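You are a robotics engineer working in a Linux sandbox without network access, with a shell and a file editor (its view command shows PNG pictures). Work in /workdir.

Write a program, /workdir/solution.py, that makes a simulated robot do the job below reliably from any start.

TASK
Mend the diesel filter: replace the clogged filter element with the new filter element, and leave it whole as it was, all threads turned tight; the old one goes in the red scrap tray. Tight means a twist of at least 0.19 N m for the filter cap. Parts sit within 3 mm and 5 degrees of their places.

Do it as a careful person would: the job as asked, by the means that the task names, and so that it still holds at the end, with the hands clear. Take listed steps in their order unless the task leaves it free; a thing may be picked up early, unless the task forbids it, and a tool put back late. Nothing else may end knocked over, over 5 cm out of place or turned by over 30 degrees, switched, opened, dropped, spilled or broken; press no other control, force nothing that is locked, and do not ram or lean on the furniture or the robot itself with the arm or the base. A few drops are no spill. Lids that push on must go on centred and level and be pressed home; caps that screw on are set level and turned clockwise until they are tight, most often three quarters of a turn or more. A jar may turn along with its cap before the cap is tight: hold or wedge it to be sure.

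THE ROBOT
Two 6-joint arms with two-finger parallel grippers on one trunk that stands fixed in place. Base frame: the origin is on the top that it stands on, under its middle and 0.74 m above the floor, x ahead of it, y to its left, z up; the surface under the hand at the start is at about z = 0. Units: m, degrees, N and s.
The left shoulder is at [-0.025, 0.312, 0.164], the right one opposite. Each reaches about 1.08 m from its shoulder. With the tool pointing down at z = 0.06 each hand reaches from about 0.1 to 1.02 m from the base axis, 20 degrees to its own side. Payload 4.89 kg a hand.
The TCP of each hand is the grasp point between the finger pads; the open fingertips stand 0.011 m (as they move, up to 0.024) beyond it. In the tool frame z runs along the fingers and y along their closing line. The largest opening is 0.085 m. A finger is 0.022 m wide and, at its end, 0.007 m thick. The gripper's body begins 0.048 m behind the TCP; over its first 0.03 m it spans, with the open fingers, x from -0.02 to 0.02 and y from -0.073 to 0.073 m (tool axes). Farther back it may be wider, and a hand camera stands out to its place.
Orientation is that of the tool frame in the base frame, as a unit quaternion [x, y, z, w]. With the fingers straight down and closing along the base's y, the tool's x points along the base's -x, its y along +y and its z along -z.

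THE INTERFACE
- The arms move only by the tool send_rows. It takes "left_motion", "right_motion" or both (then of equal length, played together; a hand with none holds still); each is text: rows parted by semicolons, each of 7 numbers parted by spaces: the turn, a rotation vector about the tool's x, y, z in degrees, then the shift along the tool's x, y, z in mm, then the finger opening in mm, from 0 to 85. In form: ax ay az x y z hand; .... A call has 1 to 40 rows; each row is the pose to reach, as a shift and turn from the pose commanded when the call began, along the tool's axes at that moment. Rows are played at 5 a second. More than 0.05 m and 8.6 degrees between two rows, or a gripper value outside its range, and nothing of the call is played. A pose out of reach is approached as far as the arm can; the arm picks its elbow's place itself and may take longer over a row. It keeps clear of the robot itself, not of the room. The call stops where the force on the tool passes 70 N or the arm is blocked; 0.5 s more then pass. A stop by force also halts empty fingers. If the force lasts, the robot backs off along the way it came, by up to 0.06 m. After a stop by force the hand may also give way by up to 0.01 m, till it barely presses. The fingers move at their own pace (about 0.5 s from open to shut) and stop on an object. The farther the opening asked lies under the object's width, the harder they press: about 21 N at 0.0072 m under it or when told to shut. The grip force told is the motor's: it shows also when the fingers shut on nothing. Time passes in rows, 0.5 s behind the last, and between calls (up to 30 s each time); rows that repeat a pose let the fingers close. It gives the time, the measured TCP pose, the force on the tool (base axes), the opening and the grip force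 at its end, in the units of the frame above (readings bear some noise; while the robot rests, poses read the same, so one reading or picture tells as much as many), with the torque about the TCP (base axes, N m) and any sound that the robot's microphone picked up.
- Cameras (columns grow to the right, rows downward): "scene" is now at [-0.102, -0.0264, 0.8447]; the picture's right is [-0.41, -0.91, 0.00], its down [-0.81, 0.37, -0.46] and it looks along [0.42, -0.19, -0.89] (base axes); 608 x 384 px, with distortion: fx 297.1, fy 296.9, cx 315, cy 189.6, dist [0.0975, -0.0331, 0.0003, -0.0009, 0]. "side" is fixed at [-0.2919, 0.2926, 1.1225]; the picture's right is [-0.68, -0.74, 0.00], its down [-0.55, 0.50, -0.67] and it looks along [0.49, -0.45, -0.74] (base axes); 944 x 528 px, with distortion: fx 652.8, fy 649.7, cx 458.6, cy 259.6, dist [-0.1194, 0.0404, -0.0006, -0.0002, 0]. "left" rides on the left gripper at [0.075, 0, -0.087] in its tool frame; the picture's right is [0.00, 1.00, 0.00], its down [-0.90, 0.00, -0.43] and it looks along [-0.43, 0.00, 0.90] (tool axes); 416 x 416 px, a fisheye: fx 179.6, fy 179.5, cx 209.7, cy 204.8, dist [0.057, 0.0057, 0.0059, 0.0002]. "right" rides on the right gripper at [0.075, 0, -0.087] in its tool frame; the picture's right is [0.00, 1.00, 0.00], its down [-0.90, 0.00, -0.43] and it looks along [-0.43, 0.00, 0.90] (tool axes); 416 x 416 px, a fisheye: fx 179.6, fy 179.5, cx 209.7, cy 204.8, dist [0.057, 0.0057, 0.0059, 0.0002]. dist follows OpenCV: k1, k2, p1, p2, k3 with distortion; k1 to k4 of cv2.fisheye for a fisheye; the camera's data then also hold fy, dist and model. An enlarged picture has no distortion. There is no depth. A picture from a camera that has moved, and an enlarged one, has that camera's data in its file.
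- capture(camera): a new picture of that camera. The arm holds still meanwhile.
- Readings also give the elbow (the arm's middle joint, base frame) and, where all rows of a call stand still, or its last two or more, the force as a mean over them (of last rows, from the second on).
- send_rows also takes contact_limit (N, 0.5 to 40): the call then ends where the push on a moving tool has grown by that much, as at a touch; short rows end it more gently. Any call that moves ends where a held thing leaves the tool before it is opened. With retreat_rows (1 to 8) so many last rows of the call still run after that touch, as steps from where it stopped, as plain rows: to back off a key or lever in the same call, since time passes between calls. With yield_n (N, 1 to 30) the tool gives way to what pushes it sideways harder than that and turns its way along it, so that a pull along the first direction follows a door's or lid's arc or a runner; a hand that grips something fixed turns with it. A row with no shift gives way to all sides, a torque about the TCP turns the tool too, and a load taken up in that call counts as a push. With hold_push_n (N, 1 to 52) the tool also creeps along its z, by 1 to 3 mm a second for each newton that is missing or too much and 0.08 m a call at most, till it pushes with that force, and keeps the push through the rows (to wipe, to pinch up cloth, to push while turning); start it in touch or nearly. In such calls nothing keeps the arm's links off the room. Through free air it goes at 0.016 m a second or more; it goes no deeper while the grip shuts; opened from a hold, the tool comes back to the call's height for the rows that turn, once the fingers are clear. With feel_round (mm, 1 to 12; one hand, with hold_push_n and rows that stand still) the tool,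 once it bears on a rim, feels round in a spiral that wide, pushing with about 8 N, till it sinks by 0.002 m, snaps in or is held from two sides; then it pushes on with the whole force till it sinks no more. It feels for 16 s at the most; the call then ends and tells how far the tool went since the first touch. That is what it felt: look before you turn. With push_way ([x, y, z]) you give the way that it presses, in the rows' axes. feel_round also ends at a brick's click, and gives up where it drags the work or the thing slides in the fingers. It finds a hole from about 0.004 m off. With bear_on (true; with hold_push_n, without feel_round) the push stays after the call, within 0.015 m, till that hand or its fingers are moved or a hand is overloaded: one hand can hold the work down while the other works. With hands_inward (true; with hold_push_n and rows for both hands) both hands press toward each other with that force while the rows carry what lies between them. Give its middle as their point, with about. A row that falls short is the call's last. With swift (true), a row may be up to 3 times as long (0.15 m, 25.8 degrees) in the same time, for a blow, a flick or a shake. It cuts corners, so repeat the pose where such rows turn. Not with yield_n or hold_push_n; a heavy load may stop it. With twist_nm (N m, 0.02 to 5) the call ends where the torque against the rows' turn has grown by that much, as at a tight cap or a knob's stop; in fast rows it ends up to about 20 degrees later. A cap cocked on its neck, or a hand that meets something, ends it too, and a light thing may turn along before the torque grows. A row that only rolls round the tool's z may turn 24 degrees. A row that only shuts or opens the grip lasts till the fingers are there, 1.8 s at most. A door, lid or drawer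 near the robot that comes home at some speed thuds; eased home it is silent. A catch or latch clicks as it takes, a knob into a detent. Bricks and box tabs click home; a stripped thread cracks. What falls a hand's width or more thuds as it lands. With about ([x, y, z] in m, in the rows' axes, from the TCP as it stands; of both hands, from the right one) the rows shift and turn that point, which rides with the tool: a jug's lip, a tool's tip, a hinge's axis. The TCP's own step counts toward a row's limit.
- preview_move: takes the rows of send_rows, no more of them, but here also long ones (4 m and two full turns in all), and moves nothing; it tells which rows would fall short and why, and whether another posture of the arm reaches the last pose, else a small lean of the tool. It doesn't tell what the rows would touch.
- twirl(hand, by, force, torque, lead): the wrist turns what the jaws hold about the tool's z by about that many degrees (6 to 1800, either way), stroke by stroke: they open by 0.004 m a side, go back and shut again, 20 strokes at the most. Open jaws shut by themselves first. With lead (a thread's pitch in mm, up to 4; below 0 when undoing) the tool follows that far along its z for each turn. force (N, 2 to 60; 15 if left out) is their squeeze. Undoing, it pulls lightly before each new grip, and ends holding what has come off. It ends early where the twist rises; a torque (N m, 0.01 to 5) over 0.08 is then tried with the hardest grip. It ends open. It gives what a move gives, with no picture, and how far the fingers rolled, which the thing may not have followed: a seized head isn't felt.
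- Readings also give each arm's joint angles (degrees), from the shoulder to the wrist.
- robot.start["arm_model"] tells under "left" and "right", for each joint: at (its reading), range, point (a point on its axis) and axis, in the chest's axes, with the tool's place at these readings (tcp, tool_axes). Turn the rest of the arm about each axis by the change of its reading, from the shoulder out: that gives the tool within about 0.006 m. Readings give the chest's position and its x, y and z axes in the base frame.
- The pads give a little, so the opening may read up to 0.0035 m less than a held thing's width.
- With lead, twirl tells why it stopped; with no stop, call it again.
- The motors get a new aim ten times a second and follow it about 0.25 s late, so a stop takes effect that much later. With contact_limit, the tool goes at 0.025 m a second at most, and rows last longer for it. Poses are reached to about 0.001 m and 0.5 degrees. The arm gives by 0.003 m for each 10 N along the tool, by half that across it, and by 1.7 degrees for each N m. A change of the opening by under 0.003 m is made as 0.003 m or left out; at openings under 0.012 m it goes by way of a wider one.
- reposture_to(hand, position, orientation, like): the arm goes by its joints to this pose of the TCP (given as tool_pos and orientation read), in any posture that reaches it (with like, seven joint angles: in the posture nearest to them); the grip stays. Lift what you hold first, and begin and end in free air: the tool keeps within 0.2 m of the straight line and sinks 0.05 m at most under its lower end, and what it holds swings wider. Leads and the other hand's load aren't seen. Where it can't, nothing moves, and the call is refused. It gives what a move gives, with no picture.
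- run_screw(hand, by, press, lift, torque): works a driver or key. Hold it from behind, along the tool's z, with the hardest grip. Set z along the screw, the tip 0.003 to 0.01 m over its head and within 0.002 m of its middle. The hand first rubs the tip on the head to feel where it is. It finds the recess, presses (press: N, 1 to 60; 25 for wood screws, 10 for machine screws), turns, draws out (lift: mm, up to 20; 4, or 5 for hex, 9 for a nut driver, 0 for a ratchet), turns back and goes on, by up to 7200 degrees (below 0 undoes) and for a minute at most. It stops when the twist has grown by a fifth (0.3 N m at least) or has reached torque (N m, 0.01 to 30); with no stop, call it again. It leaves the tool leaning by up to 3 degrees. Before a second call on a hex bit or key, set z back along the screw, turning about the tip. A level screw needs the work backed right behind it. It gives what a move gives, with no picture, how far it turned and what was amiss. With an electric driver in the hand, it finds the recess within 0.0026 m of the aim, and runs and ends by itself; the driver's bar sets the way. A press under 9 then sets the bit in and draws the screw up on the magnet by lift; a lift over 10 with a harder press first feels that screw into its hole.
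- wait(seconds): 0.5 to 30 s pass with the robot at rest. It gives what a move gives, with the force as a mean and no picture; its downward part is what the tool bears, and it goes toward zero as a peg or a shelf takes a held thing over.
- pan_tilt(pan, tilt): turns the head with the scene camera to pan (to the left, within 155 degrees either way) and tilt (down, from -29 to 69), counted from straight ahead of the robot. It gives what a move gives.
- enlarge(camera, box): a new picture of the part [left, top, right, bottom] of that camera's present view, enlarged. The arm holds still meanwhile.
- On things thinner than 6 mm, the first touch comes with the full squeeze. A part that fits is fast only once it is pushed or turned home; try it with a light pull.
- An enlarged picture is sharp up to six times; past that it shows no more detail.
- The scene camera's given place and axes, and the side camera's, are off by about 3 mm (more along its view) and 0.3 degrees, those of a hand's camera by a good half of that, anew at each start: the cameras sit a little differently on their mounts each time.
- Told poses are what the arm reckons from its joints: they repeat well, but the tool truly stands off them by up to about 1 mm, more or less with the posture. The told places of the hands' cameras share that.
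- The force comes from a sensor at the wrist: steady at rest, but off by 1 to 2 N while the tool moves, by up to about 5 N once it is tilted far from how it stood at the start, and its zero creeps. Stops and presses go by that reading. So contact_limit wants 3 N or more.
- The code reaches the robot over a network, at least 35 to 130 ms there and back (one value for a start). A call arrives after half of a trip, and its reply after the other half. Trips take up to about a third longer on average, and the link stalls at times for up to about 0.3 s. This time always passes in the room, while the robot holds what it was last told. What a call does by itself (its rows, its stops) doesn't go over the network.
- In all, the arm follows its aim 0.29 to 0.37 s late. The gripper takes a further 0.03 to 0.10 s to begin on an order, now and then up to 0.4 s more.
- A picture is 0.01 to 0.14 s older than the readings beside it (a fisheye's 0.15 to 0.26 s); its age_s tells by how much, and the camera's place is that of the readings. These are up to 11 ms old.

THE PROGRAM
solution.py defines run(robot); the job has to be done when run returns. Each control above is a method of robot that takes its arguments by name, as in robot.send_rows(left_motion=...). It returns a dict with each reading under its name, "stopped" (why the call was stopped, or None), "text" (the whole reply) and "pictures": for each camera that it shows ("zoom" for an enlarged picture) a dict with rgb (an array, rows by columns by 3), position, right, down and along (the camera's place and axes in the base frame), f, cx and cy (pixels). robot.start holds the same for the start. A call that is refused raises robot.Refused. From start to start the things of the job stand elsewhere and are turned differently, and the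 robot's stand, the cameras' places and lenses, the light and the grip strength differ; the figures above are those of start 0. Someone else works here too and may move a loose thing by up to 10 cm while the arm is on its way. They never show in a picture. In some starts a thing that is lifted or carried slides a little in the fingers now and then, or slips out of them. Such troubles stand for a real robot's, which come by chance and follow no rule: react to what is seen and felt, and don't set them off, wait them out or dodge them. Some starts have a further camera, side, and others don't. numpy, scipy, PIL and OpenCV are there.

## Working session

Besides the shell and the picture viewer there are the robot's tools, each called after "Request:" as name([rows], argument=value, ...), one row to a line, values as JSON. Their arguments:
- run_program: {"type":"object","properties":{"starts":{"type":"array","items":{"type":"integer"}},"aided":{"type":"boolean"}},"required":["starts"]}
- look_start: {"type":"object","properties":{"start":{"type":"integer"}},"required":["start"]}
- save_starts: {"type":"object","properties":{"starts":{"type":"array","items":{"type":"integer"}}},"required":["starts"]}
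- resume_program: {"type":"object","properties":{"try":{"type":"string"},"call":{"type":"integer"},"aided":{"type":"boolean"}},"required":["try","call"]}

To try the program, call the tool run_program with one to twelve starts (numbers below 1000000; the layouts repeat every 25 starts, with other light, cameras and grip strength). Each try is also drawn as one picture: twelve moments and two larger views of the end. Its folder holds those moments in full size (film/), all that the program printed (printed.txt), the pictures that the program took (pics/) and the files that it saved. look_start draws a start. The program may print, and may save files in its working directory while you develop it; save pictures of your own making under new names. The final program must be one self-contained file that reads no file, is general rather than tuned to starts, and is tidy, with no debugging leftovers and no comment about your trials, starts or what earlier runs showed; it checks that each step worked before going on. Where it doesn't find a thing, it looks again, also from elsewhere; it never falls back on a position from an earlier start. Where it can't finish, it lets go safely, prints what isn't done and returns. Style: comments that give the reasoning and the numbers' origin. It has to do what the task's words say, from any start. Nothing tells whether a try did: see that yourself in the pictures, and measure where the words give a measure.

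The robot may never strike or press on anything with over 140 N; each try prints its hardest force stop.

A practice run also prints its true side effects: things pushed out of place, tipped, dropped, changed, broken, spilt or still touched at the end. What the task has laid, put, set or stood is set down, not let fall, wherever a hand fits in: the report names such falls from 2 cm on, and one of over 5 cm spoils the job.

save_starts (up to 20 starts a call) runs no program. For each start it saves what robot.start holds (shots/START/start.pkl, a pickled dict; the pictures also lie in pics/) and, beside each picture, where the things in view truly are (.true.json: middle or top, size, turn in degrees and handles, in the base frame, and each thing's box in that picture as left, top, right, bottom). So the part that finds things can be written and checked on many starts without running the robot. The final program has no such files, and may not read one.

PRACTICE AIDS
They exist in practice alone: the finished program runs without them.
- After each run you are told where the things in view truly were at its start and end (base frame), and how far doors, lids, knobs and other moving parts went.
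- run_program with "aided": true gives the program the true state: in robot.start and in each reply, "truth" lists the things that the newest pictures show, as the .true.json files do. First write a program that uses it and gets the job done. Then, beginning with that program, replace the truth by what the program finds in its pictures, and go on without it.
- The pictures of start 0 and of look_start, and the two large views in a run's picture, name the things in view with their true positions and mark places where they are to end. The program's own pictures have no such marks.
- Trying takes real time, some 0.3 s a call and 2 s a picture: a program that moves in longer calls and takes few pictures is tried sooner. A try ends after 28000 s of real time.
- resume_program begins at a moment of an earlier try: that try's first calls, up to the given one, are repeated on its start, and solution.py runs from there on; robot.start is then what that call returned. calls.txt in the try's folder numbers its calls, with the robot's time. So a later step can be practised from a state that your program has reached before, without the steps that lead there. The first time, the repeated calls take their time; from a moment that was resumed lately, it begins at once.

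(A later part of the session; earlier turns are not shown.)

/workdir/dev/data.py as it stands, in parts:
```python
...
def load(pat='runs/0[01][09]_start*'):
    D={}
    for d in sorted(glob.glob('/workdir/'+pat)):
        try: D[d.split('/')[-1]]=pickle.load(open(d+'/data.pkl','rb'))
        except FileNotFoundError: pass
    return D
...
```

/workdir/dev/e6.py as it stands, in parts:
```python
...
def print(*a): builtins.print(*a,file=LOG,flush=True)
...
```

View /workdir/view/a.png

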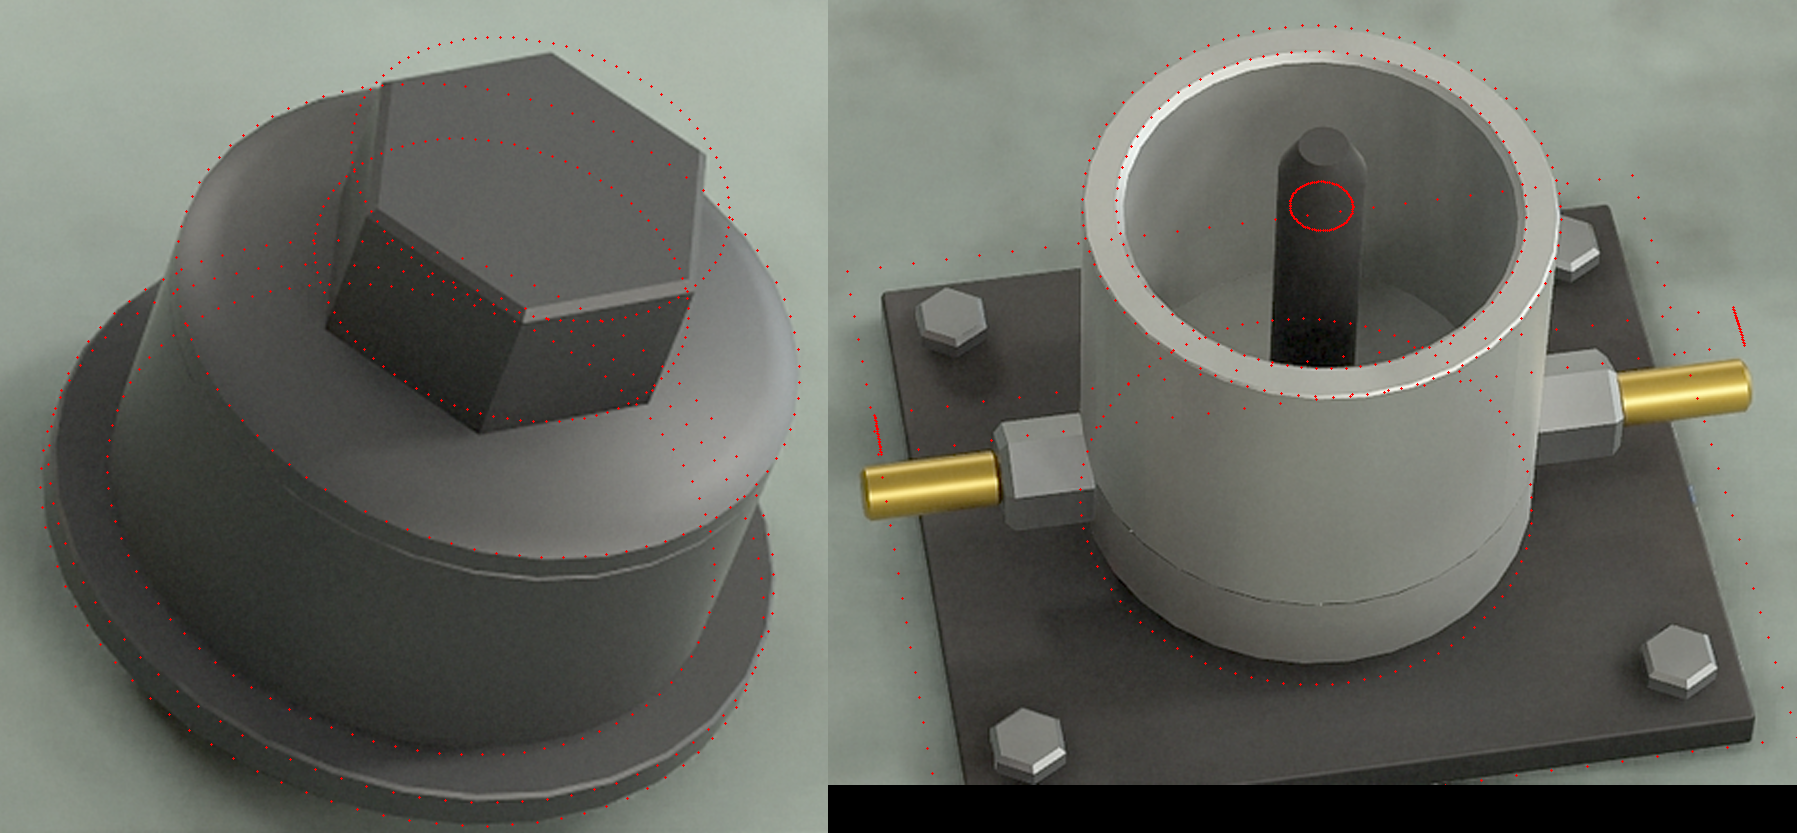

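```bash
cd /workdir && ls && ls dev src runs && cat src/a_geometry.py
```

```text
dev
pics
runs
shots
solution.py
src
start0
view
dev:
data.py
e1.py
e2.py
e3.py
e4.py
e5.py
e6.py
lib0.py
mont.py
rel.py
t1.py
t2.py
tile.py

runs:
002_start15
003_start1
004_start1
005_start1
006_start1
007_start1
008_start1
009_start0
009_start16
009_start5
009_start9
010_start10
010_start11
010_start12
010_start13
010_start14
010_start18
010_start2
010_start3
010_start4
010_start6
010_start7
010_start8

src:
a_geometry.py
import itertools
from collections import namedtuple

import cv2
import numpy as np
from scipy.spatial.transform import Rotation

# ---------------------------------------------------------------------------------------------
# Geometry. Lengths in m, angles in degrees, in the base frame unless said otherwise.
# ---------------------------------------------------------------------------------------------

X, Y, Z = np.eye(3)


def unit(v):
    return v / np.maximum(np.linalg.norm(v, axis=-1, keepdims=True), 1e-12)


def turn(axis, degrees):
    return Rotation.from_rotvec(np.multiply.outer(degrees, axis), degrees=True).as_matrix()


def bearing(v):
    return np.degrees(np.arctan2(v[1], v[0]))


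def wrap(degrees):
    return (degrees + 180) % 360 - 180


def at(point, z):
    return np.array([point[0], point[1], z])


def apart(a, b):
    """Distance as seen from above."""
    return np.hypot(a[0] - b[0], a[1] - b[1])


class Pose(namedtuple("Pose", "p R")):
    """A frame's origin and axes; with a leading dimension on both, a stack of frames."""

    def __matmul__(self, inner):
        return Pose(self.p + self.R @ inner.p, self.R @ inner.R)

    def inverse(self):
        return Pose(-self.p @ self.R, self.R.T)

    def outward(self, points):
        return points @ np.swapaxes(self.R, -1, -2) + self.p[..., None, :]

    def inward(self, points):
        return (points - self.p[..., None, :]) @ self.R

    def shifted(self, by):
        return Pose(self.p + by, self.R)

    def pick(self, index):
        return Pose(self.p[index], self.R[index])

    def tilt(self):
        return np.degrees(np.arccos(np.clip(self.R[2, 2], -1, 1)))


def upright(point, yaw=0.0):
    return Pose(np.array(point, float), turn(Z, yaw))


BENCH, BLACK, YELLOW, RED, PAPER, OTHER = range(6)


class Solid(namedtuple("Solid", "round low high colour")):
    """A box, or the cylinder along z that fits in it."""

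    def entry(self, origin, rays):
        """How far along each ray the solid begins; infinite where the ray misses it."""
        half = (self.high - self.low) / 2
        origin = origin - self.low - half
        near, far = 0.0, np.inf
        for k in [2] if self.round else [0, 1, 2]:
            slope = np.where(rays[..., k] == 0, 1e-9, rays[..., k])
            middle, span = -origin[..., k] / slope, half[k] / np.abs(slope)
            near, far = np.maximum(near, middle - span), np.minimum(far, middle + span)
        if self.round:
            ox, oy, rx, ry = origin[..., 0], origin[..., 1], rays[..., 0], rays[..., 1]
            square = rx * rx + ry * ry + 1e-12
            middle = -(ox * rx + oy * ry) / square
            span = middle ** 2 - (ox * ox + oy * oy - half[0] ** 2) / square
            span = np.sqrt(np.maximum(span, 0))
            near, far = np.maximum(near, middle - span), np.minimum(far, middle + span)
        return np.where(near < far, near, np.inf)

    def distance(self, points):
        """Distance from the surface, negative inside."""
        half = (self.high - self.low) / 2
        off = np.abs(points - self.low - half)
        if self.round:
            off, half = np.stack([np.hypot(off[..., 0], off[..., 1]), off[..., 2]], -1), half[1:]
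        out = off - half
        return np.linalg.norm(np.maximum(out, 0), axis=-1) + np.minimum(out.max(-1), 0)


def drum(radius, z0, z1, colour):
    return Solid(True, np.array([-radius, -radius, z0]), np.array([radius, radius, z1]), colour)


def block(xs, ys, zs, colour):
    return Solid(False, *np.sort([xs, ys, zs]).T, colour)


def cast(solids, origin, rays):
    """Depth and colour of what each ray meets first."""
    depth = np.full(rays.shape[:-1], np.inf)
    colour = np.full(rays.shape[:-1], BENCH)
    for solid in solids:
        entry = solid.entry(origin, rays)
        colour[entry < depth] = solid.colour
        depth = np.minimum(depth, entry)
    return depth, colour
```

```bash
cd /workdir && cat dev/lib0.py dev/e6.py dev/data.py dev/t2.py dev/tile.py; nproc; python3 --version
```

```text
import numpy as np, cv2, pickle
from scipy.spatial.transform import Rotation as Rot
np.set_printoptions(precision=4,suppress=True,linewidth=160)
DOWN=Rot.from_quat([0,1,0,0])
def down(yaw,lean=0): return Rot.from_euler('z',yaw,degrees=True)*DOWN*Rot.from_euler('y',lean,degrees=True)
def proj(p, X):
    d=np.asarray(X,float).reshape(-1,3)-p['position']
    c=np.stack([d@p['right'],d@p['down'],d@p['along']],1)
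    K=np.array([[p['f'],0,p['cx']],[0,p.get('fy',p['f']),p['cy']],[0,0,1]])
    if p.get('model')=='fisheye':
        return cv2.fisheye.projectPoints(c.reshape(1,-1,3),np.zeros(3),np.zeros(3),K,np.array(p['dist']))[0].reshape(-1,2)
    return cv2.projectPoints(c.reshape(1,-1,3),np.zeros(3),np.zeros(3),K,np.array(p.get('dist',[0,0,0,0.])))[0].reshape(-1,2)
class Hand:
    def __init__(s,robot,side):
        s.r=robot; s.side=side; s.last=robot.start; s.open=s.width*1000
        if s.last[side+'_grasp_force']>1: s.open-=8
    pos=property(lambda s:np.array(s.last[s.side+'_tool_pos']))
    rot=property(lambda s:Rot.from_quat(s.last[s.side+'_orientation']))
    width=property(lambda s:s.last[s.side+'_gripper_width'])
    force=property(lambda s:np.array(s.last[s.side+'_force']))
    def show(s,tag=''):
        l=s.last; k=s.side
        e=(s.rot*DOWN.inv()).as_euler('ZYX',degrees=True)
        extra=[x for x in l['text'].split('\n') if not x.startswith(('left_','right_','chest','head','clock','left joints','right joints')) and x!=l['stopped']]
        print(tag,'t',l['clock'],'p',s.pos,'ypr',e.round(1),'F',l[k+'_force'],'M',l[k+'_moment'],'w',s.width,'gf',l[k+'_grasp_force'],'j7',l[k+'_joint angles'][6],'|',l['stopped'],extra)
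    def rows(s,rows,**kw):
        t='; '.join(' '.join(f'{v:.3f}' for v in r) for r in rows)
        s.last=s.r.send_rows(**{s.side+'_motion':t},**kw); s.open=rows[-1][6]
        return s.last
    def move(s,p=None,R=None,open=None,step=0.04,ang=8,hold=0,**kw):
        R0=s.rot
        d=np.zeros(3) if p is None else R0.inv().apply(np.array(p)-s.pos)
        w=np.zeros(3) if R is None else (R0.inv()*R).as_rotvec(degrees=True)
        o=min(85,s.open if open is None else open)
        n=int(max(1,np.ceil(np.linalg.norm(d)/step),np.ceil(np.linalg.norm(w)/ang)))
        rows=[[*(w*k/n),*(d*1000*k/n),o] for k in list(range(1,n+1))+[n]*hold]
        return s.rows(rows,**kw)
    def grip(s,o): return s.rows([[0,0,0,0,0,0,o]]*4)
    def zoom(s,X,r,cam=None):
        cam=cam or s.side
        p=s.r.capture(camera=cam)['pictures'][cam]
        u=proj(p,X)[0]; R=r*p['f']/np.linalg.norm(np.array(X)-p['position'])
        o=s.r.enlarge(camera=cam,box=[int(u[0]-R),int(u[1]-R),int(u[0]+R),int(u[1]+R)])
        print(o['text'],[ (t['name'],t.get('centre'),t.get('yaw'),t.get('tilt'),t.get('foot_top_z')) for t in o.get('truth',[]) if 'filter' in t['name']])
        return o
DATA=[]
import builtins
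LOG=open('log.txt','w')
def print(*a): builtins.print(*a,file=LOG,flush=True)
def run(robot):
    try: job(robot)
    finally: pickle.dump(DATA,open('data.pkl','wb'))
def job(robot):
    L=Hand(robot,'left'); R=Hand(robot,'right'); T={}
    def at(p,z): return np.array([p[0],p[1],z])
    def snap(tag,X=None,r=0.07,held=None):
        if X is None: o=robot.capture(camera='left'); p=o['pictures']['left']
        else:
            p=dict(robot.start['pictures']['left']); R0=Rot.from_quat(robot.start['left_orientation']); p0=np.array(robot.start['left_tool_pos'])
            Xs=p0+R0.apply(L.rot.inv().apply(np.array(X)-L.pos))
            u=proj(p,Xs)[0]; Rr=r*p['f']/np.linalg.norm(Xs-p['position'])
            o=robot.enlarge(camera='left',box=[int(u[0]-Rr),int(u[1]-Rr),int(u[0]+Rr),int(u[1]+Rr)]); p=o['pictures']['zoom']
        for t in o['truth']:
            if t['name']=='leaflet' and t['centre'][0]>0.8: continue
            T[t['name']]=t
        DATA.append(dict(tag=tag,pic=p,truth=o['truth'],pos=L.pos,quat=L.rot.as_quat(),width=L.width))
        if held:
            t=T[held]; rel=L.rot.inv().apply(np.array(t['centre'])-L.pos)
            print('  ',tag,'t',L.last['clock'],'rel',(rel*1000).round(1),'tilt',t['tilt'],'c',t['centre'],'w',L.width,'gf',L.last['left_grasp_force'],L.last['stopped'] or '',[x for x in L.last['text'].split('\n') if 'sound' in x or 'heard' in x] or '')
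    C=lambda n:np.array(T[n]['centre'])
    CAP,OLD,NEW='filter cap','clogged filter element','new filter element'
    R.move(at(R.pos,0.4)); L.move(at(L.pos,0.4))
    v=R.pos[:2]-[0.06,-0.42]; a0=np.degrees(np.arctan2(v[1],v[0])); r0=np.hypot(*v); n=int((a0+140)/5)+1
    rows=[]
    for k in range(1,n+1):
        a=a0+(-140-a0)*k/n; r=r0+(0.48-r0)*k/n
        d=R.rot.inv().apply(np.array([0.06+r*np.cos(np.radians(a)),-0.42+r*np.sin(np.radians(a)),0.4])-R.pos)
        rows.append([0,0,a0-a,*(d*1000),85])
    R.rows(rows); R.show('park')
    for p in ([0.36,0.05,0.38],[0.25,-0.22,0.36]):
        L.move(p,down(0)); snap('survey')
    c=C(CAP); tr=C('scrap tray'); e=C(NEW)
    j1=lambda p: -(np.degrees(np.arctan2(p[1]-0.42,p[0]-0.06))+np.degrees(np.arcsin(0.134/np.hypot(p[0]-0.06,p[1]-0.42))))
    y0=-j1(c)
    L.move(at(c,0.2),down(0)); snap('closed',at(c,0.08),0.09)
    L.move(at(c,0.2),down(-90),ang=8); L.move(at(c,0.2),down(-180)); snap('closed',at(c,0.08),0.09)
    L.move(at(c,0.165),down(y0-150)); L.move(at(c,0.118),down(y0-150),step=0.005,contact_limit=6)
    for st in range(6):
        L.grip(45)
        L.rows([[0,0,-20*j,0,0,-2.5*20*j/360,45] for j in range(1,16)]); L.show('undo')
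        z=L.pos[2]
        L.rows([[0,0,0,0,0,-j,45] for j in (1,2,3,4,5,6)],contact_limit=6)
        if L.pos[2]-z>0.004: break
        L.grip(75); L.rows([[0,0,20*k,0,0,0,75] for k in range(1,16)]); L.move(at(c,L.pos[2]),down(y0-150))
    def carry(name,ways):
        snap('held '+name,L.pos+[0,0,-0.025],0.06,name)
        for p,Rr,kw in ways:
            L.move(p,Rr,**kw); snap('held '+name,L.pos+[0,0,-0.025],0.06,name)
            if L.width<L.open/1000+0.004:
                print('LOST',name,L.last['text']); L.grip(85); L.move(at(L.pos,0.3),down(0)); snap('lost',None,held=name); return False
        return True
    def approach(name,z,yaw):
        p=None
        for k in range(8):
            q=C(name)
            if p is not None and np.linalg.norm(p-q)<0.0015: return q
            p=q; L.move(at(p,z),down(yaw),open=85,hold=3); snap('wide '+name); 
            if np.linalg.norm(p-C(name))>0.002: print('MOVED',name,p,C(name),L.last['clock'])
    spots=[np.array([x,y]) for x in (0.22,0.3,0.36) for y in (0.05,0.12,0.2,0.26)]
    k=min((s for s in spots if np.linalg.norm(s-e[:2])>0.16 and np.linalg.norm(s-c[:2])>0.19),key=lambda s:np.linalg.norm(s-c[:2]))
    if not carry(CAP,[(at(c,0.175),None,dict(step=0.01)),(at(k,0.175),down(0),{}),(at(k,0.055),down(0),dict(step=0.02)),(at(k,0.03),down(0),dict(step=0.002,contact_limit=4))]): return
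    L.grip(85); L.move(at(k,0.115)); snap('table cap',at(k,0.035),0.06); L.move(at(k,0.18))
    L.move(at(c,0.17),down(0),open=72); snap('open old',at(c,0.085),0.07)
    L.move(at(C(OLD),0.111),down(0),step=0.005,contact_limit=6); L.grip(35)
    t=tr[:2]+0.02*(np.array([0.06,0.42])-tr[:2])/np.linalg.norm(np.array([0.06,0.42])-tr[:2])
    if not carry(OLD,[(at(c,0.185),None,dict(step=0.01)),(at(t,0.185),down(-90),{}),(at(t,0.125),down(-90),dict(step=0.02))]): return
    snap('tray held'); print('tray moved',C('scrap tray')-tr)
    if not carry(OLD,[(at(t,0.07),down(-90),dict(step=0.004,contact_limit=4))]): return
    L.grip(72); L.move(at(t,0.18)); snap('old in tray')
    L.move(at(c,0.17),down(0)); snap('open empty',at(c,0.085),0.07)
    snap('wide '+NEW)
    e=C(NEW)
    d=e[:2]-c[:2]; yaw=(np.degrees(np.arctan2(d[1],d[0]))+90)%180-90
    if np.hypot(*e[:2])<0.2: yaw=np.degrees(np.arctan2(e[1],e[0]))-180; yaw=max(yaw,-200)
    L.move(at(e,0.17),down(yaw/2)); e=approach(NEW,0.135,yaw); snap('table new',at(e,0.045),0.06)
    L.move(at(e,0.081),down(yaw),step=0.005,contact_limit=6); L.show('at new'); snap('around new',L.pos+[0,0,-0.025],0.06); L.grip(35)
    if not carry(NEW,[(at(e,0.185),None,dict(step=0.02)),(at(c,0.185),down(yaw/2),{}),(at(c,0.178),down(0),{}),(at(c,0.1),down(0),dict(step=0.004,contact_limit=6))]): return
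    L.show('in'); L.grip(72); L.move(at(c,0.17)); snap('open new',at(c,0.085),0.07)
    L.move(at(k,0.17),down(0)); k=approach(CAP,0.115,0); snap('table cap',at(k,0.035),0.06)
    L.move(at(k,0.041),down(0),step=0.005,contact_limit=6); L.show('at cap'); snap('around cap',L.pos+[0,0,-0.025],0.06); L.grip(45)
    if not carry(CAP,[(at(k,0.175),None,dict(step=0.02)),(at(c,0.175),down(y0+150),{}),(at(c,0.168),down(y0+150),{}),(at(c,0.11),down(y0+150),dict(step=0.004,contact_limit=6))]): return
    L.show('on')
    for st in range(6):
        L.rows([[0,0,15*i,0,0,2.5*15*i/360,45] for i in range(1,21)],twist_nm=0.15,**({'hold_push_n':5} if st==0 else {})); L.show('do')
        if L.last['stopped']: break
        L.grip(75); L.rows([[0,0,-20*k,0,0,0,75] for k in range(1,16)]); L.move(at(c,L.pos[2]),down(y0+150)); L.grip(45)
    ms=[]
    for j in range(20):
        L.rows([[0,0,2,0,0,0,45]]*2); ms.append(L.last['left_moment'][2])
        if ms[-1]>0.55: break
    print(ms); L.show('tight')
    L.grip(80); L.move(at(c,0.2)); snap('closed',at(c,0.08),0.09); print('DONE',T[CAP])
import glob,pickle,numpy as np
def load(pat='runs/0[01][09]_start*'):
    D={}
    for d in sorted(glob.glob('/workdir/'+pat)):
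        try: D[d.split('/')[-1]]=pickle.load(open(d+'/data.pkl','rb'))
        except FileNotFoundError: pass
    return D
def truth(r,name):
    for t in r['truth']:
        if t['name']==name and not (name=='leaflet' and t['centre'][0]>0.8): return t
import sys; sys.path.insert(0,'dev')
from data import *; from lib0 import *
import json
def pic(f):
    p=json.load(open(f+'.json')); p={k:(np.array(v) if isinstance(v,list) else v) for k,v in p.items()}; p['bgr']=cv2.imread(f+'.png'); return p
def circ(c,r,z): a=np.linspace(0,2*np.pi,90); return np.stack([c[0]+r*np.cos(a),c[1]+r*np.sin(a),0*a+z],1)
def rect(c,hx,hy,z):
    t=np.linspace(-1,1,25); o=np.ones(25)
    return np.concatenate([np.stack([c[0]+hx*a,c[1]+hy*b,o*z],1) for a,b in((t,o),(t,-o),(o,t),(-o,t))])
def show(f,curves,crop,sc):
    p=pic(f); g=cv2.GaussianBlur(np.log(p['bgr'].mean(2).astype(np.float32)+20),(0,0),1.2)
    G=np.hypot(cv2.Sobel(g,-1,1,0),cv2.Sobel(g,-1,0,1))
    u=np.concatenate([proj(p,c) for c in curves]); best=(-1,)
    for dx in range(-60,61):
        for dy in range(-60,61):
            x=np.clip(u[:,0]+dx+.5,0,G.shape[1]-1).astype(int); y=np.clip(u[:,1]+dy+.5,0,G.shape[0]-1).astype(int)
            best=max(best,(G[y,x].sum(),dx,dy))
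    im=(255*(p['bgr']/255.)**0.6).astype(np.uint8); im=cv2.resize(im,None,fx=sc,fy=sc,interpolation=cv2.INTER_CUBIC)
    for q in (u+best[1:]+.5)*sc: cv2.circle(im,(int(q[0]),int(q[1])),1,(0,0,255),-1)
    x0,y0,x1,y1=[int(v*sc) for v in crop]; return im[y0:y1,x0:x1]
k=[0.33,0.2];c=[0.31,-0.08]
a=show('runs/005_start1/pics/186_zoom',[circ(k,.037,.012),circ(k,.037,.008),circ(k,.031,.045),circ(k,.031,.012),circ(k,.0185,.067),circ(k,.0185,.051)],(220,60,680,528),1.8)
b=show('runs/005_start1/pics/208_zoom',[circ(c,.038,.085),circ(c,.0325,.085),circ(c,.038,.008),rect(c,.06,.07,.008),circ(c,.005,.085),rect(c,.004,.072,.04)],(220,110,730,528),1.9)
H=max(a.shape[0],b.shape[0]); cv2.imwrite('view/a.png',np.hstack([np.pad(i,((0,H-i.shape[0]),(0,0),(0,0))) for i in (a,b)]))
import sys, cv2, numpy as np
out=sys.argv[1]; cols=int(sys.argv[2]); sc=float(sys.argv[3]); fs=sys.argv[4:]
ims=[]
for f in fs:
    im=cv2.imread(f); im=cv2.resize(im,None,fx=sc,fy=sc,interpolation=cv2.INTER_AREA if sc<1 else cv2.INTER_CUBIC)
    cv2.putText(im,'/'.join(f.split('/')[-3::2])[-28:],(3,14),0,0.45,(0,255,255),1); ims.append(im)
H=max(i.shape[0] for i in ims);W=max(i.shape[1] for i in ims)
rows=(len(ims)+cols-1)//cols
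M=np.zeros((H*rows,W*cols,3),np.uint8)
for k,i in enumerate(ims): M[k//cols*H:k//cols*H+i.shape[0],k%cols*W:k%cols*W+i.shape[1]]=i
cv2.imwrite(out,M)
2
Python 3.13.15
```

```bash
cd /workdir && cat > dev/sheet.py <<'E'
import sys; sys.path.insert(0,'dev')
from data import *; import cv2
D=load()
k=sys.argv[1]
recs=D[k]
ims=[]
for r in recs:
    im=r['pic']['rgb'][...,::-1].copy(); im=cv2.resize(im,(250,250),interpolation=cv2.INTER_AREA); cv2.putText(im,r['tag'][:22],(3,14),0,0.45,(0,255,255),1); ims.append(im)
cols=7
while len(ims)%cols: ims.append(ims[0]*0)
cv2.imwrite('view/a.png',np.vstack([np.hstack(ims[i:i+cols]) for i in range(0,len(ims),cols)]))
print({k:v for k,v in recs[0]['pic'].items() if k!='rgb'}); print(recs[0]['truth'])
E
python3 dev/sheet.py 009_start0
```

```text
{'position': array([0.2857, 0.0487, 0.4665]), 'right': array([-0.002,  1.   , -0.002]), 'down': array([0.9021, 0.0026, 0.4317]), 'along': array([ 4.317e-01, -9.000e-04, -9.021e-01]), 'f': 179.6, 'cx': 209.7, 'cy': 204.8, 'fy': 179.5, 'dist': array([0.057 , 0.0057, 0.0059, 0.0002]), 'model': 'fisheye', 'age_s': 0.189}
[{'name': 'new filter element', 'centre': [0.268, -0.026, 0.043], 'size': [0.05, 0.05, 0.085], 'yaw': 129.0, 'tilt': 0, 'foot_top_z': [0.0, 0.085]}, {'name': 'filter cap', 'centre': [0.21, -0.18, 0.111], 'size': [0.074, 0.074, 0.067], 'yaw': -90.0, 'tilt': 0, 'foot_top_z': [0.077, 0.144]}, {'name': 'red scrap tray', 'top': [0.311, -0.354, 0.004], 'size': [0.14, 0.11], 'yaw': -108.0}]
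```

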